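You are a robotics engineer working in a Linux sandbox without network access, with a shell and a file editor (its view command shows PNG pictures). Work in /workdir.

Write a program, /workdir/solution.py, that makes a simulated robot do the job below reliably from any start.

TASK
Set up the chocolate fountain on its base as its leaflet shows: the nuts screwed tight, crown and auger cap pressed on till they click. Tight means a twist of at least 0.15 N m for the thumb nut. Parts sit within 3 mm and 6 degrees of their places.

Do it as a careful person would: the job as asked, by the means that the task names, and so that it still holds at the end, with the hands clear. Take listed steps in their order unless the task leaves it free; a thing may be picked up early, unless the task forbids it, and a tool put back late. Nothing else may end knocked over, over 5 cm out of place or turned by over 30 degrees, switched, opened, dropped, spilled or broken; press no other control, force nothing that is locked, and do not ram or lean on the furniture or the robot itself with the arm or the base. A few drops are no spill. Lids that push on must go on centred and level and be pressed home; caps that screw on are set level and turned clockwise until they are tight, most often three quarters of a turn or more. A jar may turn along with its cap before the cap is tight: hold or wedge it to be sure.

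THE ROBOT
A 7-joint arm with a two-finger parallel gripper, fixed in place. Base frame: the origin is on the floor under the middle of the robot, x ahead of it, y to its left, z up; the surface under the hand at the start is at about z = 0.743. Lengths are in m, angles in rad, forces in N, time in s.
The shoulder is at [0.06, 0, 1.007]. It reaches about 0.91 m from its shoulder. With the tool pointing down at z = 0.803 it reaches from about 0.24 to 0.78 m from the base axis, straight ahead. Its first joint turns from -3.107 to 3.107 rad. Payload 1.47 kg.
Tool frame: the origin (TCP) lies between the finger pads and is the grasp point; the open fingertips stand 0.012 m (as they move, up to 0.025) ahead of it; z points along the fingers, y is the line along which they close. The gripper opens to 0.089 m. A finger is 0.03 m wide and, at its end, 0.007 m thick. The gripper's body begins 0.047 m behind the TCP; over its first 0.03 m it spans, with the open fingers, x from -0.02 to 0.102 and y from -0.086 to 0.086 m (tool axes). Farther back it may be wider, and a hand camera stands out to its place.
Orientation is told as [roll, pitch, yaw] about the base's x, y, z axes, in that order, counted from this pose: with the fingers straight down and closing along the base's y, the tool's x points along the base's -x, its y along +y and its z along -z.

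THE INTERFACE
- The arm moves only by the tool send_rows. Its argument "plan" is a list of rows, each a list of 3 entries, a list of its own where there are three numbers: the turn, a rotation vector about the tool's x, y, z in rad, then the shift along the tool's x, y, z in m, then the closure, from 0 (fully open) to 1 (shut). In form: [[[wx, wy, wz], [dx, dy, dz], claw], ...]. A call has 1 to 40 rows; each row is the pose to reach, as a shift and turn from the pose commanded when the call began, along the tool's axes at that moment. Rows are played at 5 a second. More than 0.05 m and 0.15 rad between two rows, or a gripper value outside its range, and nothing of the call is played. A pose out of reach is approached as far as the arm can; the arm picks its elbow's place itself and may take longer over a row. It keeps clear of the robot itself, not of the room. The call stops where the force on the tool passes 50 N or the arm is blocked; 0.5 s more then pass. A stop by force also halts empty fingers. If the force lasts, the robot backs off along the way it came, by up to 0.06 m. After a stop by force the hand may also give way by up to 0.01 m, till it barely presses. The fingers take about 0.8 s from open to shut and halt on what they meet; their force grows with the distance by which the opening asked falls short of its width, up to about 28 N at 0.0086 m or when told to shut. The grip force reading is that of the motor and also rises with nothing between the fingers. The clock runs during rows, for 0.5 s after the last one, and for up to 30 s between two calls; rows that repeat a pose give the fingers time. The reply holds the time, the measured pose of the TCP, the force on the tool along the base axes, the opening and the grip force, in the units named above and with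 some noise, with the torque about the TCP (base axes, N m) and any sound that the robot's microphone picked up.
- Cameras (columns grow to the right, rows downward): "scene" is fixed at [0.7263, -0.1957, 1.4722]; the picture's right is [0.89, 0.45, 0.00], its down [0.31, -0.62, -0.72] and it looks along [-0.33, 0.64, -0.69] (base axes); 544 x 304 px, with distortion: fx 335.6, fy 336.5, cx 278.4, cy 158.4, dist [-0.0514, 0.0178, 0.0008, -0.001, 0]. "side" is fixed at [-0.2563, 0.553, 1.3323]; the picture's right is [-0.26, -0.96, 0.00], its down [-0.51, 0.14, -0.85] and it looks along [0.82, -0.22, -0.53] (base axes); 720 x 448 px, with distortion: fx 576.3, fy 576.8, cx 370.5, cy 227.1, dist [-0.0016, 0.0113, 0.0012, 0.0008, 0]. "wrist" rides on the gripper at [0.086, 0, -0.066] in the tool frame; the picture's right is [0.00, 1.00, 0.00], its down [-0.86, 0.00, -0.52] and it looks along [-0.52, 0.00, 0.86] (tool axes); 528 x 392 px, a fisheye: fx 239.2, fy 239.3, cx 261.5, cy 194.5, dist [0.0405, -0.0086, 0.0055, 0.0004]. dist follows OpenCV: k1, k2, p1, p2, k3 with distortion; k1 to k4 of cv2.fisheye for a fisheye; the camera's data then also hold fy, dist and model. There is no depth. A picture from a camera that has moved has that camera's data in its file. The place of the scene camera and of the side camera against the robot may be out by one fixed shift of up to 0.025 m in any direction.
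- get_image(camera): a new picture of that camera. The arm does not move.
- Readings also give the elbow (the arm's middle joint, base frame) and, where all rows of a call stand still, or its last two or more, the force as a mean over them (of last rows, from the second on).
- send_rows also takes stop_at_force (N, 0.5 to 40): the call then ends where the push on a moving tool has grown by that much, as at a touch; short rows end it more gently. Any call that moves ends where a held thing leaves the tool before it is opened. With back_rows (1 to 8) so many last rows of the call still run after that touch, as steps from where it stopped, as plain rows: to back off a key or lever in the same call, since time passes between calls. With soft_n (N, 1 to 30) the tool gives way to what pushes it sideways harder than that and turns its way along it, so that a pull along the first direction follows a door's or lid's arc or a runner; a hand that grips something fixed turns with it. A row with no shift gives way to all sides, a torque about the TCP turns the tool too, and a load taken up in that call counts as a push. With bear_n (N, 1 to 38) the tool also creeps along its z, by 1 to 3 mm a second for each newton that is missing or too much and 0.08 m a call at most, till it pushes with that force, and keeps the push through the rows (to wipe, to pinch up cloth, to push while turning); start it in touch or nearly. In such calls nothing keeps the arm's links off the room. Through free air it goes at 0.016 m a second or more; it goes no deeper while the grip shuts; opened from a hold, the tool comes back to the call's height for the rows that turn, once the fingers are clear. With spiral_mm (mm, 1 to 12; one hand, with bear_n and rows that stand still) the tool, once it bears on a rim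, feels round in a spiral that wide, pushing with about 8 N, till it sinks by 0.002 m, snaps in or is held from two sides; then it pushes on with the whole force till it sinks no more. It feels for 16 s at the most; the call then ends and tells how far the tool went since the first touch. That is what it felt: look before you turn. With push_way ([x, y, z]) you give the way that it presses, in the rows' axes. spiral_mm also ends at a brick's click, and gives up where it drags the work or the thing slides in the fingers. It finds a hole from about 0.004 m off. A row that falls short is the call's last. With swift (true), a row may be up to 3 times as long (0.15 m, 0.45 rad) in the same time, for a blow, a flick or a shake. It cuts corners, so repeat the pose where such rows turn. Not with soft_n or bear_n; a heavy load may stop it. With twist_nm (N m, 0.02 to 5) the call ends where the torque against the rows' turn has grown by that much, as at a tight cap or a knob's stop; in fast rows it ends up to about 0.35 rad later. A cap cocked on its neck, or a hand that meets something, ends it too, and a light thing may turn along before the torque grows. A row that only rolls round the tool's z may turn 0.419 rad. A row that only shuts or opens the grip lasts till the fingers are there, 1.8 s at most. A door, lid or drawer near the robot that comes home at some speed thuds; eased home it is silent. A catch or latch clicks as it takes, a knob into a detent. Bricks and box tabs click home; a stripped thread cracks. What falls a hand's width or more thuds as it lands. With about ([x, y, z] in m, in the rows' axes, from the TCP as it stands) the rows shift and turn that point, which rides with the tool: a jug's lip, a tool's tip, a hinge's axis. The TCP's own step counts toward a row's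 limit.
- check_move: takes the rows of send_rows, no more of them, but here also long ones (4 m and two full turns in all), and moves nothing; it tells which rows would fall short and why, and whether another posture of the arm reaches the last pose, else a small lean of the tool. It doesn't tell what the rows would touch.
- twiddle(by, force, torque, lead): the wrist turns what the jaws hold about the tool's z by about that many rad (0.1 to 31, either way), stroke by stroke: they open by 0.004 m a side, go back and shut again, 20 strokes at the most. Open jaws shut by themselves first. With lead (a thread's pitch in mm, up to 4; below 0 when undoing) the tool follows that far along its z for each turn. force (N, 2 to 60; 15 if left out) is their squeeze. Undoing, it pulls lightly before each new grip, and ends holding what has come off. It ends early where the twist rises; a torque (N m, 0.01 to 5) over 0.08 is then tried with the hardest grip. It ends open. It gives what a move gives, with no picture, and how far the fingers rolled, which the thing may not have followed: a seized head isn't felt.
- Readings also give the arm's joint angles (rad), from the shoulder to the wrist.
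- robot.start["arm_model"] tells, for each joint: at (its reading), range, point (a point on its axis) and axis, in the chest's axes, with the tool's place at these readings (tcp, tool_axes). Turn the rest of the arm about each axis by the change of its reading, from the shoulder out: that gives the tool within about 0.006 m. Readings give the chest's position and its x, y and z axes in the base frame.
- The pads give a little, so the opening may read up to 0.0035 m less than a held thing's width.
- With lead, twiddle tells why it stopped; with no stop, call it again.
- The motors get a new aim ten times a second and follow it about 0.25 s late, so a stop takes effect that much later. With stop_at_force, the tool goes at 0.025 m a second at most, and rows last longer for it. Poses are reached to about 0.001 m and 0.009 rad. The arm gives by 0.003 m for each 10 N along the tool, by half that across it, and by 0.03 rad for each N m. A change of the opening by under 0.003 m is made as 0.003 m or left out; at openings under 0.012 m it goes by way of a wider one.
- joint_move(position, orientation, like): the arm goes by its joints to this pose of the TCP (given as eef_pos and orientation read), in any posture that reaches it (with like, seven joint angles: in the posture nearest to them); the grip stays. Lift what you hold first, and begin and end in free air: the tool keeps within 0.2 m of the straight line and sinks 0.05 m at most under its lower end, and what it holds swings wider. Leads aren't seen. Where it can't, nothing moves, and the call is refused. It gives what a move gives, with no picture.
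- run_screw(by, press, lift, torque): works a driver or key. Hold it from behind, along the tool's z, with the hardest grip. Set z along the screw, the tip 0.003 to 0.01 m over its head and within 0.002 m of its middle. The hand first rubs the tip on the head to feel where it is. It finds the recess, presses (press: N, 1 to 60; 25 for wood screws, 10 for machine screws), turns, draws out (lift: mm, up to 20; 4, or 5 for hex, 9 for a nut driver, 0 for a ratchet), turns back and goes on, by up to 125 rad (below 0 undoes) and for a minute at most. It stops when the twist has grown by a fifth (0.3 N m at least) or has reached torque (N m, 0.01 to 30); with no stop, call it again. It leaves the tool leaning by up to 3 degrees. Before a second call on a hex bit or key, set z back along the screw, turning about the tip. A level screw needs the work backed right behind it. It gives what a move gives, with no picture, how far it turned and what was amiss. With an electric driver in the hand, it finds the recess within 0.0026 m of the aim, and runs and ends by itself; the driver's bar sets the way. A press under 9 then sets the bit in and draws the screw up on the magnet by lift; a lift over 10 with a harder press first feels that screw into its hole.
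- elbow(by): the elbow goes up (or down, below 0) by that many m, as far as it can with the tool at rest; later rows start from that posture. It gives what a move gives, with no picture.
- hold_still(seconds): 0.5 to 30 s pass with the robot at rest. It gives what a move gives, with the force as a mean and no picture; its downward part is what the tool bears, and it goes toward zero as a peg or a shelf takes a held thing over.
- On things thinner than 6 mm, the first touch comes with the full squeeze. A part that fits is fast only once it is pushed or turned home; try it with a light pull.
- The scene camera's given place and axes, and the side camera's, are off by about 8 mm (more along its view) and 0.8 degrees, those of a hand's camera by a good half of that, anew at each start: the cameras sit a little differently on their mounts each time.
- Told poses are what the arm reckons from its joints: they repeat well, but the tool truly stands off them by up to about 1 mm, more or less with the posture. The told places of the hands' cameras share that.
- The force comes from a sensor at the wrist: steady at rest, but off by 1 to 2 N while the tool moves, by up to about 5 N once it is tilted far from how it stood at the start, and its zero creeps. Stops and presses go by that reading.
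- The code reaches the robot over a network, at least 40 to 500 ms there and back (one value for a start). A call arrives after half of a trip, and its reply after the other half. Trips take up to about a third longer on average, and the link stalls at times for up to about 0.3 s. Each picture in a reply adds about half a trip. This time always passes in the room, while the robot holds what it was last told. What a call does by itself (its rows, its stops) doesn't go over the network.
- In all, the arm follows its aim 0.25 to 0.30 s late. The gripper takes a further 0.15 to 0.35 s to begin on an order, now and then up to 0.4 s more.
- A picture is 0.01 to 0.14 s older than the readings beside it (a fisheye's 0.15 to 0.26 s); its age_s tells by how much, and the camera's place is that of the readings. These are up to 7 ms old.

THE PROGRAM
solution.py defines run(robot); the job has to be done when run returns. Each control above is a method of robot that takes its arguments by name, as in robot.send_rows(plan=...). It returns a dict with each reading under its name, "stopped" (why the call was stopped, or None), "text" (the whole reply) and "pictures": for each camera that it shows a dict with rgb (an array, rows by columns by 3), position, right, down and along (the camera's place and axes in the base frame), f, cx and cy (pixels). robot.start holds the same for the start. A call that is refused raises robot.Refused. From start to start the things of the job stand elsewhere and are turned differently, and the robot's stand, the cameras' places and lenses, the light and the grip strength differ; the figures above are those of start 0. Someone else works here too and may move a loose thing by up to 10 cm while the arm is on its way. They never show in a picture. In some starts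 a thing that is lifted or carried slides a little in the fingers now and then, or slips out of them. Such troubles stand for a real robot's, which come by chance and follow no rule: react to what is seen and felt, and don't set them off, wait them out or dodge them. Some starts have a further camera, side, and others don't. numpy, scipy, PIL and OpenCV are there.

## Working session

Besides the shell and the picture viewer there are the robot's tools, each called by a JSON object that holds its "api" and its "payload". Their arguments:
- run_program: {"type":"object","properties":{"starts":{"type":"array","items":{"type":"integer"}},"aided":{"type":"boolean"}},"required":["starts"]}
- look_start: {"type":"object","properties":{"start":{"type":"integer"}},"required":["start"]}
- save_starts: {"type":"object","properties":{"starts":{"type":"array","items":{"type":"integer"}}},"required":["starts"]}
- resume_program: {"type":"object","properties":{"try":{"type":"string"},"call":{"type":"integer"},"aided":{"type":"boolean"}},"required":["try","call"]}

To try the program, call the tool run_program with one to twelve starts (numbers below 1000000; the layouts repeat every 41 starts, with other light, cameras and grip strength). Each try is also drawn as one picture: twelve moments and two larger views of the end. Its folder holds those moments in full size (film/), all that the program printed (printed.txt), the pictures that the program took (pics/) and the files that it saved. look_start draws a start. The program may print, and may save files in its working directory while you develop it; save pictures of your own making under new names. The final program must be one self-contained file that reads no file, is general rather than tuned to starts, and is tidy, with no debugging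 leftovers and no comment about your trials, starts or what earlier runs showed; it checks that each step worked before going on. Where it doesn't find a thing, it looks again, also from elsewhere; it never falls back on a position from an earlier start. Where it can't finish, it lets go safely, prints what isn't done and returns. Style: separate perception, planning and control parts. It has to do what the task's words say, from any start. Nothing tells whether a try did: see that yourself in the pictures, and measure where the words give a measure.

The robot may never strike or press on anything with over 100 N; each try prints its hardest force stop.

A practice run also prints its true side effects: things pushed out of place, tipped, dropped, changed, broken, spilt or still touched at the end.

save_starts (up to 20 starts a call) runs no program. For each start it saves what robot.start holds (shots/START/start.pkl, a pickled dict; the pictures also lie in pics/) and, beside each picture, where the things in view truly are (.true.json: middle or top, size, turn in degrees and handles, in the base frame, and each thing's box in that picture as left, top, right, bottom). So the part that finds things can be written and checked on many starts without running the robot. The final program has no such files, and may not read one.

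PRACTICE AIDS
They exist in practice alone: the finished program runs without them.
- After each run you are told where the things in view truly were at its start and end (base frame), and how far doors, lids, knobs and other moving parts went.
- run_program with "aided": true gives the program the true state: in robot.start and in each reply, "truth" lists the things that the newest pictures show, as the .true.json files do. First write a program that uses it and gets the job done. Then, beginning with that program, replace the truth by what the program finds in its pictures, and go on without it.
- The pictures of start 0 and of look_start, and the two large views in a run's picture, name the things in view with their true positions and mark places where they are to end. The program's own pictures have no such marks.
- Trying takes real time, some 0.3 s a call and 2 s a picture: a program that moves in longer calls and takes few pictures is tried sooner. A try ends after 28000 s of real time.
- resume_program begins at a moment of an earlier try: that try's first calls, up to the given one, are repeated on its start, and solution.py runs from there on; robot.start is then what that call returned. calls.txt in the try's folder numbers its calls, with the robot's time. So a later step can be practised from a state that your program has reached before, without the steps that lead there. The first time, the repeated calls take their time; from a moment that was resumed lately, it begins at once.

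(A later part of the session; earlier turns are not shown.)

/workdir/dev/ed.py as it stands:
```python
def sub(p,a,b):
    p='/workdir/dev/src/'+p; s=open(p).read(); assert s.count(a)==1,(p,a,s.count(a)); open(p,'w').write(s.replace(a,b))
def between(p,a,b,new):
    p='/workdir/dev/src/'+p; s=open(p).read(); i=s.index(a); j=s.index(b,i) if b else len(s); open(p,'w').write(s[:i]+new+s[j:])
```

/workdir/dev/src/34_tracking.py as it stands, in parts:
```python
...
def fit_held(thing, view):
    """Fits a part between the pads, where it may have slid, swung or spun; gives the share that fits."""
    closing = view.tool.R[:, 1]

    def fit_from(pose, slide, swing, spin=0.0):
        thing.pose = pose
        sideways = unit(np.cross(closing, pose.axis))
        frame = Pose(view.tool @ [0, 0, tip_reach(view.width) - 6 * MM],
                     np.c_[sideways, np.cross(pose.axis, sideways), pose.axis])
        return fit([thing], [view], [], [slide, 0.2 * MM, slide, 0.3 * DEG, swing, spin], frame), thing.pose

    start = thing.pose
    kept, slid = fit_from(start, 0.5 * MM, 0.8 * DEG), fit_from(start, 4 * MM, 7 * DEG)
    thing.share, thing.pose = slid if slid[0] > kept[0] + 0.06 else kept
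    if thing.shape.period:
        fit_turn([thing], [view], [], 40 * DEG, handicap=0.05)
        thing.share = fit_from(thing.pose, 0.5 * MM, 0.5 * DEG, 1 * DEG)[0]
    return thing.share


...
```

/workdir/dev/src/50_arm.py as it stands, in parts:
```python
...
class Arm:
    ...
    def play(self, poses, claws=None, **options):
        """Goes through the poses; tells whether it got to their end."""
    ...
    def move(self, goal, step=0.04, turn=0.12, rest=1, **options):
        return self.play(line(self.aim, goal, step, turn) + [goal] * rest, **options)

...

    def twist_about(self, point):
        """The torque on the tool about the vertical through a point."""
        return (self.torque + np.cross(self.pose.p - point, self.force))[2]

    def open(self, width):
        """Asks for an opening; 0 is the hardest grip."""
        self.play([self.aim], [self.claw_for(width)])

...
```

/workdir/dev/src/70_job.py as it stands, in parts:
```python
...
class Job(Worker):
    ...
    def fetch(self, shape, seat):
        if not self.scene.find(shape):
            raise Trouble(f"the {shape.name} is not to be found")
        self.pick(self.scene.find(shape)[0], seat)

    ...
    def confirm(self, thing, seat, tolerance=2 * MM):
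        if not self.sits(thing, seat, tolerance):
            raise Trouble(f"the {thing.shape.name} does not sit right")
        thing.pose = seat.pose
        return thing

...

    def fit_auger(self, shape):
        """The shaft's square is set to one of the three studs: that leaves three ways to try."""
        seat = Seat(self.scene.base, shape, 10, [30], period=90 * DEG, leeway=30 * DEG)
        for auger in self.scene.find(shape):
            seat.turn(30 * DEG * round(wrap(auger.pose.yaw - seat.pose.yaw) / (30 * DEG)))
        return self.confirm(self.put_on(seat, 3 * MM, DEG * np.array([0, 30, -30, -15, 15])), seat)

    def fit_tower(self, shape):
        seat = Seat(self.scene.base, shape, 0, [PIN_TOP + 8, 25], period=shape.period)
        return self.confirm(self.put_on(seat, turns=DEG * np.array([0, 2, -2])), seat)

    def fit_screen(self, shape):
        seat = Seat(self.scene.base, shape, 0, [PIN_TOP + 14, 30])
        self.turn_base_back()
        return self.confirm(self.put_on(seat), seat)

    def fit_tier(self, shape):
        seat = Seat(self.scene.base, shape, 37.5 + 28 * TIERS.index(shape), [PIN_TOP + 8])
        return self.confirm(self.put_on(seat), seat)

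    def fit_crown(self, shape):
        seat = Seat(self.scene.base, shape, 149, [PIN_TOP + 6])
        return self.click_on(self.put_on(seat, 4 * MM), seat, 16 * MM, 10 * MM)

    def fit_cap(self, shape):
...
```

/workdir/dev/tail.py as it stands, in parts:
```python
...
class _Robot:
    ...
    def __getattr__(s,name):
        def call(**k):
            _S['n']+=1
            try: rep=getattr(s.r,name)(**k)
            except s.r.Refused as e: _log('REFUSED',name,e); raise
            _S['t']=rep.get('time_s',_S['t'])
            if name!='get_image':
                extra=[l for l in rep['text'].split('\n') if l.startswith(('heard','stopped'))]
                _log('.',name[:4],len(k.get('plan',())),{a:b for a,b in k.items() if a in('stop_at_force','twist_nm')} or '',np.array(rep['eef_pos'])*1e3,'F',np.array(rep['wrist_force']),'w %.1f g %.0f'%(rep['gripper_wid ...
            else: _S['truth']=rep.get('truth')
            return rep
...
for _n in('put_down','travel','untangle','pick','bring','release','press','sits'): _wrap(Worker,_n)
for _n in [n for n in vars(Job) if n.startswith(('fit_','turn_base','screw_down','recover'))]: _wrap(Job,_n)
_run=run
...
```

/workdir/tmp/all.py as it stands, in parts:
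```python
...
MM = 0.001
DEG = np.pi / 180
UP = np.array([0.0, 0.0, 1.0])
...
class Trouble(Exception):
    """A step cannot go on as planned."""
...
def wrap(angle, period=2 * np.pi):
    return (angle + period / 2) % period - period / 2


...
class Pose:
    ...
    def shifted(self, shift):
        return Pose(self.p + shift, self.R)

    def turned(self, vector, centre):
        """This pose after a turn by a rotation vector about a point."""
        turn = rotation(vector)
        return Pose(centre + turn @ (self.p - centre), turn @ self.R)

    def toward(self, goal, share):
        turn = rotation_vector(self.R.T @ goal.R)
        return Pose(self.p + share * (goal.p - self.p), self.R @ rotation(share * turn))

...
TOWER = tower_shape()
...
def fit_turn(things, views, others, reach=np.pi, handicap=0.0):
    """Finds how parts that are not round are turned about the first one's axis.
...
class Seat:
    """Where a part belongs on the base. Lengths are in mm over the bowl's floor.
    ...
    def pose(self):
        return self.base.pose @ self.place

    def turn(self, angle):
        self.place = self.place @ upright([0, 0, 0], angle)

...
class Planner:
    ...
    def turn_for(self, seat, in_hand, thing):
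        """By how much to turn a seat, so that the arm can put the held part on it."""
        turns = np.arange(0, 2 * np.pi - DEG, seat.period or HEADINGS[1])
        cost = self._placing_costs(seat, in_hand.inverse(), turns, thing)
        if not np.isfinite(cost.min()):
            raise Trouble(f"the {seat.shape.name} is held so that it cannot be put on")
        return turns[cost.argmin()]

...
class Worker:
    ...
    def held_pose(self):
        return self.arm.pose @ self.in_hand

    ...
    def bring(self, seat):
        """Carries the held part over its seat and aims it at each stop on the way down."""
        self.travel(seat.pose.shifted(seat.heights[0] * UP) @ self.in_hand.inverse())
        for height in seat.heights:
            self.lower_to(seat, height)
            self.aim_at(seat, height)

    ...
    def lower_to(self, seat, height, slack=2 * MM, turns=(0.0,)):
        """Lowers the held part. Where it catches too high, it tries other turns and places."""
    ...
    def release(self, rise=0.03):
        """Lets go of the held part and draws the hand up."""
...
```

```bash
cd /workdir && cat dev/ed.py && cat dev/L && cat dev/V && cat dev/t19.py && cat dev/lib.py
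```

```text
def sub(p,a,b):
    p='/workdir/dev/src/'+p; s=open(p).read(); assert s.count(a)==1,(p,a,s.count(a)); open(p,'w').write(s.replace(a,b))
def between(p,a,b,new):
    p='/workdir/dev/src/'+p; s=open(p).read(); i=s.index(a); j=s.index(b,i) if b else len(s); open(p,'w').write(s[:i]+new+s[j:])
#!/bin/bash
# L run [from to] : log without robot calls ; with from/to: all lines of those call numbers
f=$(ls -d /workdir/runs/$1* | head -1)/log.txt
if [ -z "$2" ]; then grep -vE '^ *[0-9]+ +[0-9.]+ +(\. |view|[<>] travel|< (bring|release|pick))' $f | cut -c1-${W:-200} | sed 's/  */ /g'
else awk -v a=$2 -v b=${3:-99999} '$1>=a && $1<=b' $f | cut -c1-${W:-200} | sed 's/  */ /g'; fi
#!/usr/bin/env python3
# V run cols scale [plain] [crop=x0,y0,x1,y1] k...   -> tmp/a.png
exec(open('/workdir/dev/lib.py').read())
a=sys.argv[1:]; run,cols,sc=a[0],int(a[1]),float(a[2]); a=a[3:]; plain='plain' in a; a=[x for x in a if x!='plain']; crop=None
if a[0].startswith('crop='): crop=[int(int(x)*sc) for x in a.pop(0)[5:].split(',')]
ims=[]
for k in a:
    r,k=k.split(':') if ':' in k else (run,k)
    v=lv(r,int(k)); im=full(v,scale=sc,plain=plain)
    if crop: im=im[crop[1]:crop[3],crop[0]:crop[2]].copy(); cv2.putText(im,f"v{v.k} c{v.d['call']}",(3,14),0,.45,(0,255,255))
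    ims.append(im)
sheet(ims,cols)
# offline: is there a plan for every part in every known layout?
exec(open('/workdir/dev/lib.py').read())
for n in map(int,sys.argv[1:]):
    s=pickle.load(open(f'/workdir/shots/{n}/start.pkl','rb')); K=Kinematics(s); T=start_truth(n)
    U=[]
    for t in T:
        if not any(norm(t.pose.p-u.pose.p)<0.005 for u in U): U.append(t)
    mat=find_mat([Picture(p) for p in s['pictures'].values()])
    if mat.R[:,1]@(mat.p-K.shoulder)<0: mat=mat@upright([0,0,0],np.pi)
    sc=Scene(mat); sc.unknown=0; sc.built=[t for t in U if t.shape is BASE]; sc.loose=[t for t in U if t.shape is not BASE]; P=Planner(K,sc); b=sc.base
    seats=[Seat(b,SEAL,0,[30]),Seat(b,AUGER,10,[30],period=90*DEG,leeway=30*DEG),Seat(b,TOWER,0,[180,25],period=120*DEG)]+[Seat(b,NUT,4,[23],a) for a in STUD_HEADINGS]+[Seat(b,SCREEN,0,[186,30])]+[Seat(b,t,37.5+28*k,[180]) for k,t in enumerate(TIERS)]+[Seat(b,CROWN,149,[178]),Seat(b,CAP,157,[178])]
    out=[]; t0=time.time()
    for seat in seats:
        th=(sc.find(seat.shape) or [None])[0]; nm=seat.shape.name[:5]
        if th is None: out.append(nm+' ?'); sc.built.append(Thing(seat.shape,seat.pose)); continue
        try:
            tool=P.grasp(th,None if seat.shape is NUT else seat); o=f'{nm} {np.arccos(min(1,-tool.R[2,2]))/DEG:.0f}'
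            if seat.shape is NUT:
                f,l=P.stroke(seat.pose); o+=f' s{(f-l)/DEG:.0f}'
                if f-l<LEAST_STROKE:
                    for angle in sorted(np.arange(-100,101,10)*DEG,key=abs):
                        f,l=P.stroke(seat.pose.turned(angle*UP,b.pose.p))
                        if f-l>LEAST_STROKE: break
                    arc,end=P.rim_arc(angle,b.pose.p-0.02*direction(K.outward(b.pose.p))); o+=f' turn{angle/DEG:.0f}/{wrap(end.yaw-b.pose.yaw)/DEG:.0f} az{wrap(heading_of(arc[0].p-b.pose.p)-K.outward(b.pose.p))/DEG:.0f}'
            else: P.turn_for(seat,tool.inverse()@th.pose,th)
            if seat.shape in (SEAL,CROWN,CAP): o+=f' p{np.arccos(-P.fingertips_over(seat.pose.p+.025*UP,.01).R[2,2])/DEG:.0f}'
            out.append(o)
        except Trouble as e: out.append(f'{nm} FAIL({e})')
        sc.loose.remove(th); th.pose=seat.pose; sc.built.append(th)
    print(n,f'{time.time()-t0:.0f}s',' | '.join(out),flush=True)
import pickle,glob,time,json,sys,os
_src=''.join(open(f).read() for f in sorted(glob.glob('/workdir/dev/src/*.py')))
open('/workdir/tmp/all.py','w').write(_src)
exec(compile(_src,'/workdir/tmp/all.py','exec'))
np.set_printoptions(suppress=True,linewidth=220,precision=2)
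SHAPES={'fountain base':BASE,'shaft seal':SEAL,'fountain auger':AUGER,'fountain tower':TOWER,'crumb screen':SCREEN,'thumb nut':NUT,'fountain crown':CROWN,'auger cap':CAP,**{t.name:t for t in TIERS}}
def true_thing(t):
    s=SHAPES.get(t['name'])
    if s is None: return None
    c=np.array(t['centre']); y=t['yaw']*DEG; z=t['foot_top_z'][0] if t['tilt']<2 else c[2]-s.top/2
    if s is BASE: z+=0.072
    if s in(BASE,TOWER): y+=np.pi/2
    if s is TOWER: c=c-0.0113*direction(y)
    th=Thing(s,upright([c[0],c[1],z],y)); th.tilt=t['tilt']; return th
def start_truth(n):
    T={}
    for f in glob.glob(f'/workdir/shots/{n}/pics/*.true.json'):
        for t in json.load(open(f))['things']: T[(t['name'],tuple(t['centre']))]=t
    return [x for x in map(true_thing,T.values()) if x]
def load(run,mount=CAMERA_MOUNT):
    V=[]
    for e in pickle.load(open(f'/workdir/runs/{run}/log.pkl','rb')):
        if 'wrist' in e[1]['pictures']:
            v=View(e[1]['pictures']['wrist'],Pose(e[2],e[3]),e[4] if len(e)>4 else FULL_OPENING,mount); v.tag=e[0]; v.rep=e[1]; V.append(v)
    return V
def mount_of(x): return nudged(CAMERA_MOUNT,np.array(x)*1e-3)
def mount_x(m): d=CAMERA_MOUNT.inverse()@m; return np.r_[d.p,rotation_vector(d.R)]*1e3
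def overlay(v,things,others=(),scale=4,half=None,size=None,plain=False,text=''):
    P=np.concatenate([t.edges(v.camera.p)[0] for t in things]); seen=v.sees(P,list(things)+list(others)); uv=v.pixels(P)
    lo,hi=uv.min(0),uv.max(0); c=(lo+hi)/2; half=half or (hi-lo).max()/2+6
    if size: scale=size/(2*half)
    n=int(round(2*half*scale)); M=np.array([[scale,0,-(c[0]-half)*scale],[0,scale,-(c[1]-half)*scale]])
    im=cv2.warpAffine(v.rgb[...,::-1],M,(n,n),flags=cv2.INTER_CUBIC)
    if not plain:
        for u in uv[seen]: cv2.circle(im,tuple(int(a) for a in (M@[*u,1])*16),13,(0,255,0),-1,cv2.LINE_AA,4)
    cv2.putText(im,text,(3,14),0,.45,(0,255,255)); return im
def sheet(ims,cols,name='a'):
    ims=list(ims); ims+=[ims[0]*0]*(-len(ims)%cols)
    cv2.imwrite(f'/workdir/tmp/{name}.png',np.vstack([np.hstack(ims[i:i+cols]) for i in range(0,len(ims),cols)]))
ALL={s.name:s for s in [BASE,SEAL,AUGER,TOWER,NUT,SCREEN,CROWN,CAP]+TIERS}
def lv(run,k):
    d=pickle.load(open(glob.glob(f'/workdir/runs/{run}*/v{k:03d}.pkl')[0] if '_' not in run else f'/workdir/runs/{run}/v{k:03d}.pkl','rb'))
    data=dict(rgb=d['rgb'],f=d['focus'][0],fy=d['focus'][1],cx=d['centre'][0],cy=d['centre'][1],model='fisheye',dist=d['bend'],position=[0,0,0],right=[1,0,0],down=[0,1,0],along=[0,0,1])
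    v=View(data,Pose(*d['tool']),d['width'],Pose(*d['mount'])); v.d=d; v.k=k; v.things=[]
    for name,p,R,role in d['things']: t=Thing(ALL[name],Pose(p,R)); t.role=role; v.things.append(t)
    v.built=[t for t in v.things if t.role=='built']; v.held=([t for t in v.things if t.role=='held'] or [None])[0]; v.loose=[t for t in v.things if t.role=='loose']
    v.truth=d['truth'] or []; v.mat=Pose(*d['mat']); return v
def nviews(run): return len(glob.glob(f'/workdir/runs/{run}/v*.pkl'))
def full(v,things=None,scale=1.0,plain=False):
    things=v.things if things is None else things
    im=cv2.resize(v.rgb[...,::-1],None,fx=scale,fy=scale,interpolation=cv2.INTER_CUBIC)
    if things and not plain:
        P=np.concatenate([t.edges(v.camera.p)[0] for t in things]); uv=v.pixels(P[v.sees(P,v.things)])
        for u in uv: cv2.circle(im,tuple(int(a) for a in ((u+.5)*scale-.5)*16),10,(0,255,0),-1,cv2.LINE_AA,4)
    cv2.putText(im,f"v{v.k} c{v.d['call']}",(3,14),0,.45,(0,255,255)); return im
def planner_of(v,n):
    s=pickle.load(open(f'/workdir/shots/{n%41}/start.pkl','rb')); K=Kinematics(s); sc=Scene(v.mat); sc.unknown=0; sc.built=v.built; sc.loose=v.loose; sc.mat_colour=v.d['mat_colour']; return K,sc,Planner(K,sc)
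```

```bash
cd /workdir && cat > tmp/e.py <<'EOF'
exec(open('/workdir/dev/ed.py').read())
sub('34_tracking.py','''    if thing.shape.period:
        fit_turn([thing], [view], [], 40 * DEG, handicap=0.05)''','''    if thing.shape is TOWER:
        fit_turn([thing], [view], [], 40 * DEG, handicap=0.05)''')
sub('50_arm.py','''    def twist_about(self, point):''','''    def turn_to_stop(self, point, angle, twist):
        """Turns slowly about the vertical through a point; tells whether something stopped it."""
        poses = [self.aim.turned(part * UP, point) for part in np.linspace(0, angle, int(abs(angle) / (2.3 * DEG)) + 2)]
        return not self.play(poses[1:] + poses[-1:], twist_nm=twist)

    def twist_about(self, point):''')
between('70_job.py','    def fit_auger','    def fit_tower','''    def fit_auger(self, shape):
        seat = Seat(self.scene.base, shape, 10, [30], leeway=42 * DEG)
        self.fetch(shape, seat)
        seat.turn(self.planner.turn_for(seat, self.in_hand, self.held))
        self.bring(seat)
        self.lower_to(seat, 3 * MM, 10 * MM)
        self.feel_square(seat)
        self.lower_to(seat, -2 * MM, 5 * MM)
        return self.confirm(self.release(), seat, 4 * MM)

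    def feel_square(self, seat):
        """Turns the auger till it sinks onto the shaft's square, and on to the middle of its play."""
        arm, axis = self.arm, seat.pose.p
        arm.move(arm.aim.shifted(-2.5 * MM * UP))
        for angle in (-48 * DEG, 96 * DEG):
            if arm.turn_to_stop(axis, angle, 0.12):
                break
        first = arm.pose
        if not arm.turn_to_stop(axis, -np.sign(angle) * 35 * DEG, 0.12):
            raise Trouble("the auger does not take the shaft")
        arm.move(arm.aim.toward(first, 0.5), turn=3 * DEG)
        seat.turn(wrap(self.held_pose().yaw - seat.pose.yaw))

''')
EOF
python3 tmp/e.py && sed -i 's/Seat(b,AUGER,10,\[30\],period=90\*DEG,leeway=30\*DEG)/Seat(b,AUGER,10,[30],leeway=42*DEG)/' dev/t19.py && python3 - <<'EOF'
p='/workdir/dev/tail.py'; s=open(p).read()
s=s.replace("""'w %.1f g %.0f'%(rep['gripper_width']*1e3,rep['grip_force']),'q',np.array(rep['joint angles']),""","""'T%.2f'%rep['torque'][2],'h%.1f'%(rep['orientation'][2]/DEG),'w %.1f g %.0f'%(rep['gripper_width']*1e3,rep['grip_force']),'q',np.array(rep['joint angles'])[[2,3,5]],""")
s=s.replace("('fit_','turn_base','screw_down','recover')","('fit_','turn_base','screw_down','recover','feel_')")
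open(p,'w').write(s)
EOF
dev/build.sh && (python3 dev/t19.py 10 11 16 4 | cut -c1-150 &  python3 dev/t19.py 1 7 20 28 | cut -c1-150; wait)
```

```text
2015 solution.py
1 4s shaft 12 p0 | auger 15 | tower 31 | thumb 20 s0 turn70/42 az98 | thumb 20 s100 | thumb 20 s96 | crumb 45 | large 62 | large 55 | small 45 | small
7 5s shaft 12 p0 | auger 15 | tower 31 | thumb 20 s104 | thumb 20 s92 | thumb 20 s104 | crumb 45 | large 62 | large 55 | small 45 | small 35 | crown 2
20 4s shaft 12 p0 | auger 15 | tower 31 | thumb 20 s104 | thumb 20 s96 | thumb 20 s104 | crumb 45 | large 62 | large 55 | small 45 | small 35 | crown 
28 4s shaft 0 p0 | auger 15 | tower 31 | thumb 20 s104 | thumb 20 s92 | thumb 20 s104 | crumb 45 | large 62 | large 55 | small 45 | small 35 | crown 2
10 4s shaft 0 p0 | auger 15 | tower 31 | thumb 20 s0 turn70/42 az105 | thumb 20 s92 | thumb 20 s76 | crumb 45 | large 62 | large 55 | small 45 | small
11 5s shaft 0 p0 | auger 15 | tower 31 | thumb 20 s0 turn70/42 az98 | thumb 20 s88 | thumb 20 s68 | crumb 45 | large 55 | large 55 | small 45 | small 
16 5s shaft 0 p0 | auger 15 | tower 31 | thumb 20 s0 turn70/42 az96 | thumb 20 s92 | thumb 20 s76 | crumb 45 | large 55 | large 55 | small 45 | small 
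4 5s shaft 0 p0 | auger 15 | tower 31 | thumb 20 s104 | thumb 20 s92 | thumb 20 s104 | crumb 45 | large 62 | large 55 | small 45 | small 35 | crown 25
```

{"api": "run_program", "payload": {"starts": [0,11,7], "aided": true}}

```text
start 0: the program ran to its end; ended at 1546 s after 642 calls; force stops 0; side effects: none; picture: runs/025_start0/film.png
truly, at the start (base frame, m): fountain base middle [0.536, 0.45, 0.791], turned -47.0 degrees; shaft seal middle [0.325, 0.567, 0.748], turned 16.0 degrees; fountain auger middle [0.38, 0.497, 0.824], turned -45.0 degrees; fountain tower middle [0.427, 0.649, 0.822], turned 94.0 degrees; crumb screen middle [0.258, 0.471, 0.755], turned -44.0 degrees; largest tier middle [0.712, 0.314, 0.756], turned -47.0 degrees; large tier middle [0.508, 0.165, 0.756], turned -120.0 degrees; small tier middle [0.584, 0.27, 0.756], turned -42.0 degrees; smallest tier middle [0.435, 0.287, 0.756], turned -23.0 degrees; thumb nut middle [0.369, 0.546, 0.751], turned 115.0 degrees; thumb nut middle [0.644, 0.378, 0.751], turned 31.0 degrees; thumb nut middle [0.383, 0.225, 0.75], turned 119.0 degrees; fountain crown middle [0.369, 0.379, 0.754], turned 96.0 degrees; auger cap middle [0.316, 0.31, 0.757], turned -53.0 degrees; lantern cell middle [0.649, 0.058, 0.774], turned -45.0 degrees; lantern cell middle [0.697, 0.106, 0.774], turned -45.0 degrees
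truly, at the end (base frame, m): fountain base middle [0.507, 0.409, 0.791], turned -48.0 degrees; shaft seal middle [0.506, 0.409, 0.82], turned -92.0 degrees; fountain auger middle [0.507, 0.409, 0.906], turned -138.0 degrees; fountain tower middle [0.496, 0.413, 0.894], turned 72.0 degrees; crumb screen middle [0.258, 0.471, 0.755], turned -44.0 degrees; largest tier middle [0.712, 0.314, 0.756], turned -47.0 degrees; large tier middle [0.508, 0.165, 0.756], turned -120.0 degrees; small tier middle [0.584, 0.27, 0.756], turned -42.0 degrees; smallest tier middle [0.435, 0.287, 0.756], turned -23.0 degrees; thumb nut middle [0.517, 0.361, 0.827], turned 127.0 degrees; thumb nut middle [0.543, 0.442, 0.827], turned 93.0 degrees; thumb nut middle [0.46, 0.425, 0.827], turned -140.0 degrees; fountain crown middle [0.369, 0.379, 0.754], turned 96.0 degrees; auger cap middle [0.316, 0.31, 0.757], turned -53.0 degrees; lantern cell middle [0.697, 0.106, 0.774], turned -45.0 degrees; lantern cell middle [0.649, 0.058, 0.774], turned -45.0 degrees
Once more: the place is hidden.
Once more: the place is hidden.
Once more: the place is hidden.
Once more: the hand cannot get there.
Once more: the place is hidden.
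Once more: the place is hidden.
Once more: the place is hidden.
Stopped: the place is hidden. Not done: crumb screen, largest tier, large tier, small tier, smallest tier, crown, auger cap.
time 1545.6 calls 642 views 83

start 11: the program ran to its end; ended at 436 s after 202 calls; force stops 0; side effects: none; picture: runs/025_start11/film.png
truly, at the start (base frame, m): fountain base middle [0.677, 0.313, 0.791], turned -45.0 degrees; shaft seal middle [0.404, 0.471, 0.746], turned 102.0 degrees; fountain auger middle [0.521, 0.356, 0.824], turned -45.0 degrees; fountain tower middle [0.564, 0.508, 0.822], turned -112.0 degrees; crumb screen middle [0.401, 0.327, 0.755], turned -45.0 degrees; largest tier middle [0.845, 0.218, 0.756], turned 40.0 degrees; large tier middle [0.704, -0.027, 0.756], turned 50.0 degrees; small tier middle [0.746, 0.133, 0.756], turned -43.0 degrees; smallest tier middle [0.622, 0.159, 0.756], turned -49.0 degrees; thumb nut middle [0.561, 0.375, 0.751], turned 56.0 degrees; thumb nut middle [0.656, 0.074, 0.751], turned -161.0 degrees; thumb nut middle [0.611, 0.05, 0.751], turned -84.0 degrees; fountain crown middle [0.515, 0.206, 0.754], turned -58.0 degrees; auger cap middle [0.806, 0.076, 0.757], turned -21.0 degrees
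truly, at the end (base frame, m): fountain base middle [0.675, 0.314, 0.791], turned -44.0 degrees; shaft seal middle [0.675, 0.313, 0.82], turned 29.0 degrees; fountain auger middle [0.675, 0.314, 0.906], turned -43.0 degrees; fountain tower middle [0.678, 0.302, 0.894], turned -165.0 degrees; crumb screen middle [0.401, 0.327, 0.755], turned -45.0 degrees; largest tier middle [0.845, 0.218, 0.756], turned 40.0 degrees; large tier middle [0.704, -0.027, 0.756], turned 50.0 degrees; small tier middle [0.746, 0.133, 0.756], turned -43.0 degrees; smallest tier middle [0.622, 0.159, 0.756], turned -49.0 degrees; thumb nut middle [0.561, 0.375, 0.751], turned 56.0 degrees; thumb nut middle [0.656, 0.074, 0.751], turned -161.0 degrees; thumb nut middle [0.628, 0.326, 0.827], turned 175.0 degrees; fountain crown middle [0.515, 0.206, 0.754], turned -58.0 degrees; auger cap middle [0.806, 0.076, 0.757], turned -21.0 degrees; chocolate fountain leaflet middle [0.914, 0.441, 0.873], turned -47.0 degrees; lantern cell middle [0.839, -0.035, 0.774], turned -45.0 degrees
n(seat, first, last)
    ~~~~~~~~~~~~~~~^^^^^^^^^^^^^^^^^^^
  File "solution.py", line 1985, in g
    try: r=f(s,*a,**k)
           ~^^^^^^^^^^
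  File "solution.py", line 1898, in screw_down
    arm.play(arc(max(last, first - 36 * DEG), (first + last) / 2, height + 1 * MM, 7 * DEG))
    ~~~~~~~~^^^^^^^^^^^^^^^^^^^^^^^^^^^^^^^^^^^^^^^^^^^^^^^^^^^^^^^^^^^^^^^^^^^^^^^^^^^^^^^^
  File "solution.py", line 1371, in play
    self._read(self.robot.send_rows(plan=plan, **options))
               ~~~~~~~~~~~~~~~~~~~~^^^^^^^^^^^^^^^^^^^^^^
  File "solution.py", line 1961, in call
    try: rep=getattr(s.r,name)(**k)
             ~~~~~~~~~~~~~~~~~^^^^^
    return self._answer()
           ~~~~~~~~~~~~^^
Refused: row 1 steps farther than a row can; nothing moved

time 435.8 calls 202 views 27

start 7: the program ran to its end; ended at 436 s after 202 calls; force stops 0; side effects: none; picture: runs/025_start7/film.png
truly, at the start (base frame, m): fountain base middle [0.55, -0.107, 0.791], turned -90.0 degrees; shaft seal middle [0.327, -0.094, 0.748], turned -83.0 degrees; fountain auger middle [0.47, 0.033, 0.824], turned -90.0 degrees; fountain tower middle [0.627, 0.07, 0.822], turned -101.0 degrees; crumb screen middle [0.354, 0.107, 0.755], turned -89.0 degrees; largest tier middle [0.638, -0.314, 0.756], turned -7.0 degrees; large tier middle [0.353, -0.343, 0.756], turned -90.0 degrees; small tier middle [0.488, -0.281, 0.756], turned -160.0 degrees; smallest tier middle [0.356, -0.191, 0.756], turned 10.0 degrees; thumb nut middle [0.427, -0.193, 0.751], turned 62.0 degrees; thumb nut middle [0.468, -0.367, 0.751], turned -59.0 degrees; thumb nut middle [0.462, 0.092, 0.751], turned -126.0 degrees; fountain crown middle [0.394, -0.082, 0.754], turned -83.0 degrees; auger cap middle [0.286, -0.258, 0.757], turned -96.0 degrees
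truly, at the end (base frame, m): fountain base middle [0.551, -0.107, 0.791], turned -90.0 degrees; shaft seal middle [0.551, -0.107, 0.82], turned -68.0 degrees; fountain auger middle [0.55, -0.107, 0.906], turned 1.0 degrees; fountain tower middle [0.562, -0.107, 0.894], turned -91.0 degrees; crumb screen middle [0.354, 0.107, 0.755], turned -89.0 degrees; largest tier middle [0.638, -0.314, 0.756], turned -7.0 degrees; large tier middle [0.353, -0.343, 0.756], turned -90.0 degrees; small tier middle [0.488, -0.281, 0.756], turned -160.0 degrees; smallest tier middle [0.356, -0.191, 0.756], turned 10.0 degrees; thumb nut middle [0.427, -0.193, 0.751], turned 62.0 degrees; thumb nut middle [0.6, -0.107, 0.827], turned 77.0 degrees; thumb nut middle [0.462, 0.092, 0.751], turned -126.0 degrees; fountain crown middle [0.446, -0.04, 0.754], turned -86.0 degrees; auger cap middle [0.286, -0.258, 0.757], turned -96.0 degrees; chocolate fountain leaflet middle [0.861, -0.112, 0.873], turned -90.0 degrees; lantern cell middle [0.418, -0.468, 0.774], turned -90.0 degrees
n(seat, first, last)
    ~~~~~~~~~~~~~~~^^^^^^^^^^^^^^^^^^^
  File "solution.py", line 1985, in g
    try: r=f(s,*a,**k)
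           ~^^^^^^^^^^
  File "solution.py", line 1898, in screw_down
    arm.play(arc(max(last, first - 36 * DEG), (first + last) / 2, height + 1 * MM, 7 * DEG))
    ~~~~~~~~^^^^^^^^^^^^^^^^^^^^^^^^^^^^^^^^^^^^^^^^^^^^^^^^^^^^^^^^^^^^^^^^^^^^^^^^^^^^^^^^
  File "solution.py", line 1371, in play
    self._read(self.robot.send_rows(plan=plan, **options))
               ~~~~~~~~~~~~~~~~~~~~^^^^^^^^^^^^^^^^^^^^^^
  File "solution.py", line 1961, in call
    try: rep=getattr(s.r,name)(**k)
             ~~~~~~~~~~~~~~~~~^^^^^
    return self._answer()
           ~~~~~~~~~~~~^^
Refused: row 1 steps farther than a row can; nothing moved

time 436.3 calls 202 views 28
```

```bash
cd /workdir && W=170 dev/L 025_start0 | head -150
```

```text
 0 0.0 > survey [shaft seal auger tower thumb nut thumb nut thumb nut crumb screen largest tier large tier small tier smallest tier crown auger cap]
 37 76.5 = fit_fountain <base [536.4 449.1 814.2] t0.0 y43.7 s0.65> -> <base [536.5 449.2 814.5] t0.0 y43.7 s0.65> 0.6279
 37 76.5 < survey [<base [536.5 449.2 814.5] t0.0 y43.7 s0.65> <tower [438.7 649.3 742.6] t0.1 y-55.7 s0.69> <crumb screen [257.7 470.8 742.8] t0.3 s0.77> <crown [36
 37 76.5 > fit_seal shaft seal
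 37 76.5 > pick <shaft seal [325. 566.6 742.7] t2.6 s0.81> seat[536.5 449.2 814.5]
 40 102.6 = refit <shaft seal [325. 566.6 742.7] t2.6 s0.81> -> <shaft seal [325.4 566.1 742.6] t1.5 s0.74> True
 43 107.1 = refit <shaft seal [325.4 566.1 742.6] t1.5 s0.74> -> <shaft seal [325.6 566.2 741.9] t1.5 s0.69> True
 49 117.6 = fit_held <shaft seal [325.7 566.5 781.6] t1.5 s0.69> -> <shaft seal [326. 566.4 781.5] t1.6 s0.49> 0.4892
 49 117.6 > bring seat[536.5 449.2 814.5]
 50 124.0 > lower_to seat[536.5 449.2 814.5] 0.0300
 50 124.0 < lower_to h 29.9 cpu0
 53 126.7 = fit_held <shaft seal [536.8 449.1 844.5] t0.1 s0.49> -> <shaft seal [535.9 448.2 842.7] t2.8 s0.61> 0.6107
 53 126.7 = fit_fountain <base [536.5 449.2 814.5] t0.0 y43.7 s0.65> -> <base [536.7 449.3 814.5] t0.0 y43.6 s0.65> 0.5894
 56 130.1 = fit_held <shaft seal [536.3 449.1 844.7] t0.3 s0.61> -> <shaft seal [536.3 449. 844.7] t0.3 s0.64> 0.6377
 56 130.1 = fit_fountain <base [536.7 449.3 814.5] t0.0 y43.6 s0.59> -> <base [536.6 448.9 814.6] t0.0 y43.4 s0.59> 0.6094
 57 132.1 > lower_to seat[536.6 448.9 814.6] -0.0020 0.0150 [0.0000]
 62 140.2 < lower_to h 10.7 cpu0
 62 140.2 > release
 64 143.8 > press [0.5366, 0.4489, 0.8356] 0.0125 38 
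 88 181.8 < press True cpu0
 90 185.2 > sits <shaft seal [536.4 448.4 825.3] t0.4 s0.64> seat[536.6 448.9 814.6]
 92 186.5 = fit_fountain <base [536.6 448.9 814.6] t0.0 y43.4 s0.61> -> <base [536.2 449. 814.6] t0.0 y43.3 s0.61> 0.6983
 92 186.5 = fit_seated <shaft seal [536.4 448.4 825.3] t0.4 s0.64> -> <shaft seal [536.1 449. 814.5] t0.3 s0.85> 0.8463
 92 186.5 < sits True cpu0
 92 186.5 > sits <shaft seal [536.1 449. 814.5] t0.3 s0.85> seat[536.2 449. 814.6] 0.0020
 94 188.4 = fit_fountain <base [536.2 449. 814.6] t0.0 y43.3 s0.70> -> <base [536.2 449.1 814.5] t0.0 y43.3 s0.70> 0.6922
 94 188.4 = fit_seated <shaft seal [536.1 449. 814.5] t0.3 s0.85> -> <shaft seal [536. 449. 814.6] t0.4 s0.85> 0.8491
 94 188.4 < sits True cpu0
 94 188.4 < fit_seal <shaft seal [536.2 449.1 814.5] t0.0 s0.85> cpu2
 94 188.4 > fit_auger auger
 94 188.4 > pick <auger [380. 496.7 742.7] t0.0 y-43.8 s0.58> seat[536.2 449.1 824.5]
 97 194.9 = refit <auger [380. 496.7 742.7] t0.0 y-43.8 s0.58> -> <auger [379.7 496.4 742.7] t0.2 y-41.8 s0.69> True
 100 199.3 = refit <auger [379.7 496.4 742.7] t0.2 y-41.8 s0.69> -> <auger [379.7 496.1 743.1] t0.3 y-40.3 s0.60> True
 106 210.7 = fit_held <auger [380.1 496.2 802.9] t0.4 y-40.3 s0.60> -> <auger [379.8 496.3 803. ] t0.4 y-40.3 s0.62> 0.6161
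 106 210.7 > bring seat[536.2 449.1 824.5]
 107 215.1 > lower_to seat[536.2 449.1 824.5] 0.0200
 107 215.1 < lower_to h 20.4 cpu0
 110 217.8 = fit_held <auger [536.1 448.9 845.2] t0.1 y-76.9 s0.62> -> <auger [536.3 449.4 845.2] t0.2 y-76.9 s0.60> 0.6006
 110 217.8 = fit_fountain <base [536.2 449.1 814.5] t0.0 y43.3 s0.69> -> <base [536.3 449.2 814.8] t0.0 y43.6 s0.69> 0.5682
 111 219.9 > lower_to seat[536.3 449.2 824.8] 0.0030 0.0100
 112 221.9 < lower_to h 11.4 cpu0
 112 221.9 > feel_square seat[536.3 449.2 824.8]
 117 234.4 < feel_square cpu0
 117 234.4 > lower_to seat[536.3 449.2 824.8] -0.0020 0.0050
 118 236.4 < lower_to h 0.5 cpu0
 118 236.4 > release
 120 239.5 > sits <auger [537.5 449.1 825.3] t0.2 y-131.5 s0.60> seat[536.3 449.2 824.8] 0.0040
 122 240.9 = fit_fountain <base [536.3 449.2 814.8] t0.0 y43.6 s0.57> -> <base [536.8 449.2 814.9] t0.0 y43.6 s0.57> 0.4514
 122 240.9 = fit_seated <auger [537.5 449.1 825.3] t0.2 y-131.5 s0.60> -> <auger [536.8 449.1 825.4] t0.3 y-131.4 s0.61> 0.6088
 122 240.9 < sits True cpu0
 122 240.9 < fit_auger <auger [536.8 449.2 824.9] t0.0 y-131.4 s0.61> cpu2
 122 240.9 > fit_tower tower
 122 240.9 > pick <tower [438.7 649.3 742.6] t0.1 y-55.7 s0.69> seat[536.8 449.2 814.9]
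 126 247.9 = refit <tower [438.7 649.3 742.6] t0.1 y-55.7 s0.69> -> <tower [439. 649.1 742.1] t0.1 y-55.6 s0.56> True
 129 252.3 = refit <tower [439. 649.1 742.1] t0.1 y-55.6 s0.56> -> <tower [438.7 649.1 742.4] t0.0 y-55.8 s0.65> True
 135 263.0 = fit_held <tower [439.1 648.4 781.8] t0.2 y-55.8 s0.65> -> <tower [438.3 649. 782. ] t0.2 y-56.2 s0.63> 0.6289
 135 263.0 > bring seat[536.8 449.2 814.9]
 136 267.9 > lower_to seat[536.8 449.2 814.9] 0.1800
 136 267.9 < lower_to h 179.8 cpu0
 139 270.6 = fit_held <tower [537.2 449.4 994.6] t0.2 y-76.5 s0.63> -> <tower [537.3 449.6 994.5] t0.3 y-75.5 s0.58> 0.5809
 139 270.6 = fit_fountain <base [536.8 449.2 814.9] t0.0 y43.6 s0.45> -> <base [537.2 450.2 814.9] t0.0 y43.5 s0.45> 0.5114
 140 272.9 > lower_to seat[537.2 450.2 814.9] 0.0250
 142 285.6 < lower_to h 25.4 cpu0
 145 288.3 = fit_held <tower [537.1 450.2 840.4] t0.1 y-76.5 s0.58> -> <tower [537. 450.2 840.4] t0.1 y-77.2 s0.66> 0.6571
 145 288.3 = fit_fountain <base [537.2 450.2 814.9] t0.0 y43.5 s0.51> -> <base [536.9 449.3 815. ] t0.0 y43.3 s0.51> 0.6619
 146 290.6 > lower_to seat[536.9 449.3 815. ] -0.0020 0.0040 [0.0, 0.0349, -0.0349]
 147 293.6 < lower_to h -0.6 cpu0
 147 293.6 > release
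 149 296.7 > sits <tower [537.5 449.3 814.3] t0.1 y-76.6 s0.66> seat[536.9 449.3 815. ] 0.0020
 151 298.0 = fit_fountain <base [536.9 449.3 815. ] t0.0 y43.3 s0.66> -> <base [536.7 449.2 815. ] t0.0 y42.8 s0.66> 0.5123
 151 298.0 = fit_seated <tower [537.5 449.3 814.3] t0.1 y-76.6 s0.66> -> <tower [537.1 449.2 814.2] t0.1 y-77.2 s0.57> 0.5726
 151 298.0 < sits True cpu0
 151 298.0 < fit_tower <tower [536.7 449.2 815. ] t0.0 y-77.2 s0.57> cpu3
 151 298.0 > fit_nut thumb nut
 151 298.0 > pick <thumb nut [383.6 226. 741.7] t13.9 s0.82> None
 155 305.8 = refit <thumb nut [383.6 226. 741.7] t13.9 s0.82> -> <thumb nut [384.8 225.6 741.9] t17.3 s0.64> True
 158 309.7 = refit <thumb nut [384.8 225.6 741.9] t17.3 s0.64> -> <thumb nut [385. 226. 742.1] t19.2 s0.68> True
 165 321.2 = fit_held <thumb nut [385.3 226.2 781.5] t19.2 s0.68> -> <thumb nut [385.2 226.2 781.6] t19.1 s0.59> 0.5924
 165 321.2 > bring seat[489.2 463.9 819. ]
 167 329.5 > lower_to seat[489.2 463.9 819. ] 0.0190
 167 329.5 < lower_to h 19.0 cpu0
 170 332.3 = fit_held <thumb nut [489.5 463.6 838.2] t0.2 s0.59> -> <thumb nut [489.5 463.6 838.2] t0.2 s0.49> 0.4896
 170 332.3 = fit_fountain <base [536.7 449.2 815. ] t0.0 y42.8 s0.51> -> <base [536. 449.3 814.6] t0.0 y43.0 s0.51> 0.5630
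 171 334.3 > lower_to seat[488.4 463.8 818.6] 0.0040 0.0045
 172 336.6 < lower_to h 6.0 cpu0
 172 336.6 > screw_down seat[488.4 463.8 818.6] 0.9076 -0.9076
 216 504.6 > tighten [..] [0.4884, 0.4638, 0.8186]
 230 525.5 < tighten True [0.03, 0.07, 0.22, 0.28, 0.27, 0.26, 0.19, 0.19, 0.2, 0.11, 0.06, 0.09] cpu0
 232 529.0 < screw_down cpu0
 232 529.0 > release 0.0250
 234 531.5 > sits <thumb nut [487.8 463.5 820. ] t0.2 s0.49> seat[488.4 463.8 818.6] 0.0020
 236 532.8 = fit_fountain <base [536. 449.3 814.6] t0.0 y43.0 s0.56> -> <base [535.2 449.4 814.7] t0.0 y43.3 s0.56> 0.4790
 236 532.8 = fit_seated <thumb nut [487.8 463.5 820. ] t0.2 s0.49> -> <thumb nut [488.2 463.6 819.7] t4.6 s0.44> 0.4419
 236 532.8 < sits True cpu0
 236 532.8 < fit_nut <thumb nut [487.6 463.6 818.7] t0.0 s0.44> cpu1
 236 532.8 > fit_nut thumb nut
 236 532.8 > pick <thumb nut [368. 544.9 742.9] t3.3 s0.79> None
 241 541.0 = refit <thumb nut [368. 544.9 742.9] t3.3 s0.79> -> <thumb nut [367.8 545.2 743.1] t3.2 s0.67> True
 244 545.1 = refit <thumb nut [367.8 545.2 743.1] t3.2 s0.67> -> <thumb nut [367.8 545.2 742.9] t3.1 s0.69> True
 250 555.2 = fit_held <thumb nut [368.3 545.2 782.2] t3.1 s0.69> -> <thumb nut [368.3 545.1 781.9] t2.8 s0.76> 0.7585
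 250 555.2 > bring seat[546.7 401. 818.7]
 252 568.5 > lower_to seat[546.7 401. 818.7] 0.0190
 252 568.5 < lower_to h 18.2 cpu0
 255 571.3 = fit_held <thumb nut [546.9 400.8 837.2] t0.1 s0.76> -> <thumb nut [546.9 400.8 837.1] t0.2 s0.43> 0.4291
 255 571.3 = fit_fountain <base [535.2 449.4 814.7] t0.0 y43.3 s0.48> -> <base [536.1 448.5 814.4] t0.0 y43.4 s0.48> 0.5760
 256 573.4 > lower_to seat[547.6 400.1 818.4] 0.0040 0.0045
 257 575.5 < lower_to h 7.0 cpu0
 257 575.5 > screw_down seat[547.6 400.1 818.4] 0.9076 -0.9076
 301 749.2 > tighten [..] [0.5476, 0.4001, 0.8184]
 315 770.1 < tighten True [0.09, 0.11, 0.12, 0.18, 0.25, 0.22, 0.25, 0.19, 0.24, 0.12, 0.08, -0.03] cpu0
 317 773.6 < screw_down cpu0
 317 773.6 > release 0.0250
 319 776.2 > sits <thumb nut [547.7 399.2 819.3] t0.1 s0.43> seat[547.6 400.1 818.4] 0.0020
 321 777.5 = fit_fountain <base [536.1 448.5 814.4] t0.0 y43.4 s0.58> -> <base [536.2 448.1 814.5] t0.0 y43.6 s0.58> 0.4590
 321 777.5 = fit_seated <thumb nut [547.7 399.2 819.3] t0.1 s0.43> -> <thumb nut [546.8 399.6 819.2] t4.0 s0.45> 0.4500
 321 777.5 < sits True cpu0
 321 777.5 < fit_nut <thumb nut [547.9 399.8 818.5] t0.0 s0.45> cpu2
 321 777.5 > fit_nut thumb nut
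 321 777.5 > turn_base -1.2217 [0.5219, 0.4355, 0.8145]
 327 797.1 TROUBLE turn_base the place is hidden
 327 797.1 TROUBLE fit_nut the place is hidden
 327 797.1 > recover
 329 800.5 < recover cpu0
 329 800.5 > survey [thumb nut crumb screen largest tier large tier small tier smallest tier crown auger cap]
 346 831.1 = fit_fountain <base [511.7 442.6 814.5] t0.0 y1.6 s0.46> -> <base [511. 440.3 814.3] t0.0 y4.9 s0.46> 0.5538
 346 831.1 < survey [<base [511. 440.3 814.3] t0.0 y4.9 s0.46> <shaft seal [511. 440.3 814.3] t0.0 s0.85> <auger [511. 440.3 824.3] t0.0 y-170.2 s0.61> <tower [511.
 346 831.1 > fit_nut thumb nut
 346 831.1 > turn_base -0.3491 [0.5222, 0.4353, 0.8145]
 352 855.1 TROUBLE turn_base the place is hidden
 352 855.1 TROUBLE fit_nut the place is hidden
 352 855.1 > recover
 354 858.7 < recover cpu0
 354 858.7 > survey [thumb nut crumb screen largest tier large tier small tier smallest tier crown auger cap]
 369 887.1 = fit_fountain <base [518. 450.3 814.3] t0.0 y-15.1 s0.46> -> <base [516.7 452.4 814.5] t0.0 y-11.5 s0.46> 0.6084
 369 887.1 < survey [<base [516.7 452.4 814.5] t0.0 y-11.5 s0.46> <shaft seal [516.7 452.4 814.5] t0.0 s0.85> <auger [516.7 452.4 824.5] t0.0 y173.5 s0.61> <tower [516
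 369 887.1 > fit_nut thumb nut
 369 887.1 > turn_base -0.1745 [0.5223, 0.4352, 0.8145]
 375 909.4 TROUBLE turn_base the place is hidden
 375 909.4 TROUBLE fit_nut the place is hidden
 375 909.4 > recover
 377 912.8 < recover cpu0
 377 912.8 > survey [thumb nut crumb screen largest tier large tier small tier smallest tier crown auger cap]
 392 939.3 = fit_fountain <base [511.6 449. 814.5] t0.0 y-21.5 s0.46> -> <base [513.8 445.7 814.6] t0.0 y-18.5 s0.46> 0.5963
 392 939.3 < survey [<base [513.8 445.7 814.6] t0.0 y-18.5 s0.46> <shaft seal [513.8 445.7 814.6] t0.0 s0.85> <auger [513.8 445.7 824.6] t0.0 y166.4 s0.61> <tower [513
 392 939.3 > fit_nut thumb nut
 392 939.3 > pick <thumb nut [643.2 377.1 742.4] t2.7 s0.82> None
 395 956.0 = refit <thumb nut [643.2 377.1 742.4] t2.7 s0.82> -> <thumb nut [643.4 377.2 742.3] t1.5 s0.73> True
 398 960.0 = refit <thumb nut [643.4 377.2 742.3] t1.5 s0.73> -> <thumb nut [643.6 377.4 742.3] t2.1 s0.59> True
 404 970.0 = fit_held <thumb nut [644.1 377. 781.9] t2.1 s0.59> -> <thumb nut [644.3 376.3 782.2] t2.0 s0.71> 0.7101
 404 970.0 > bring seat[560.9 430. 818.6]
```

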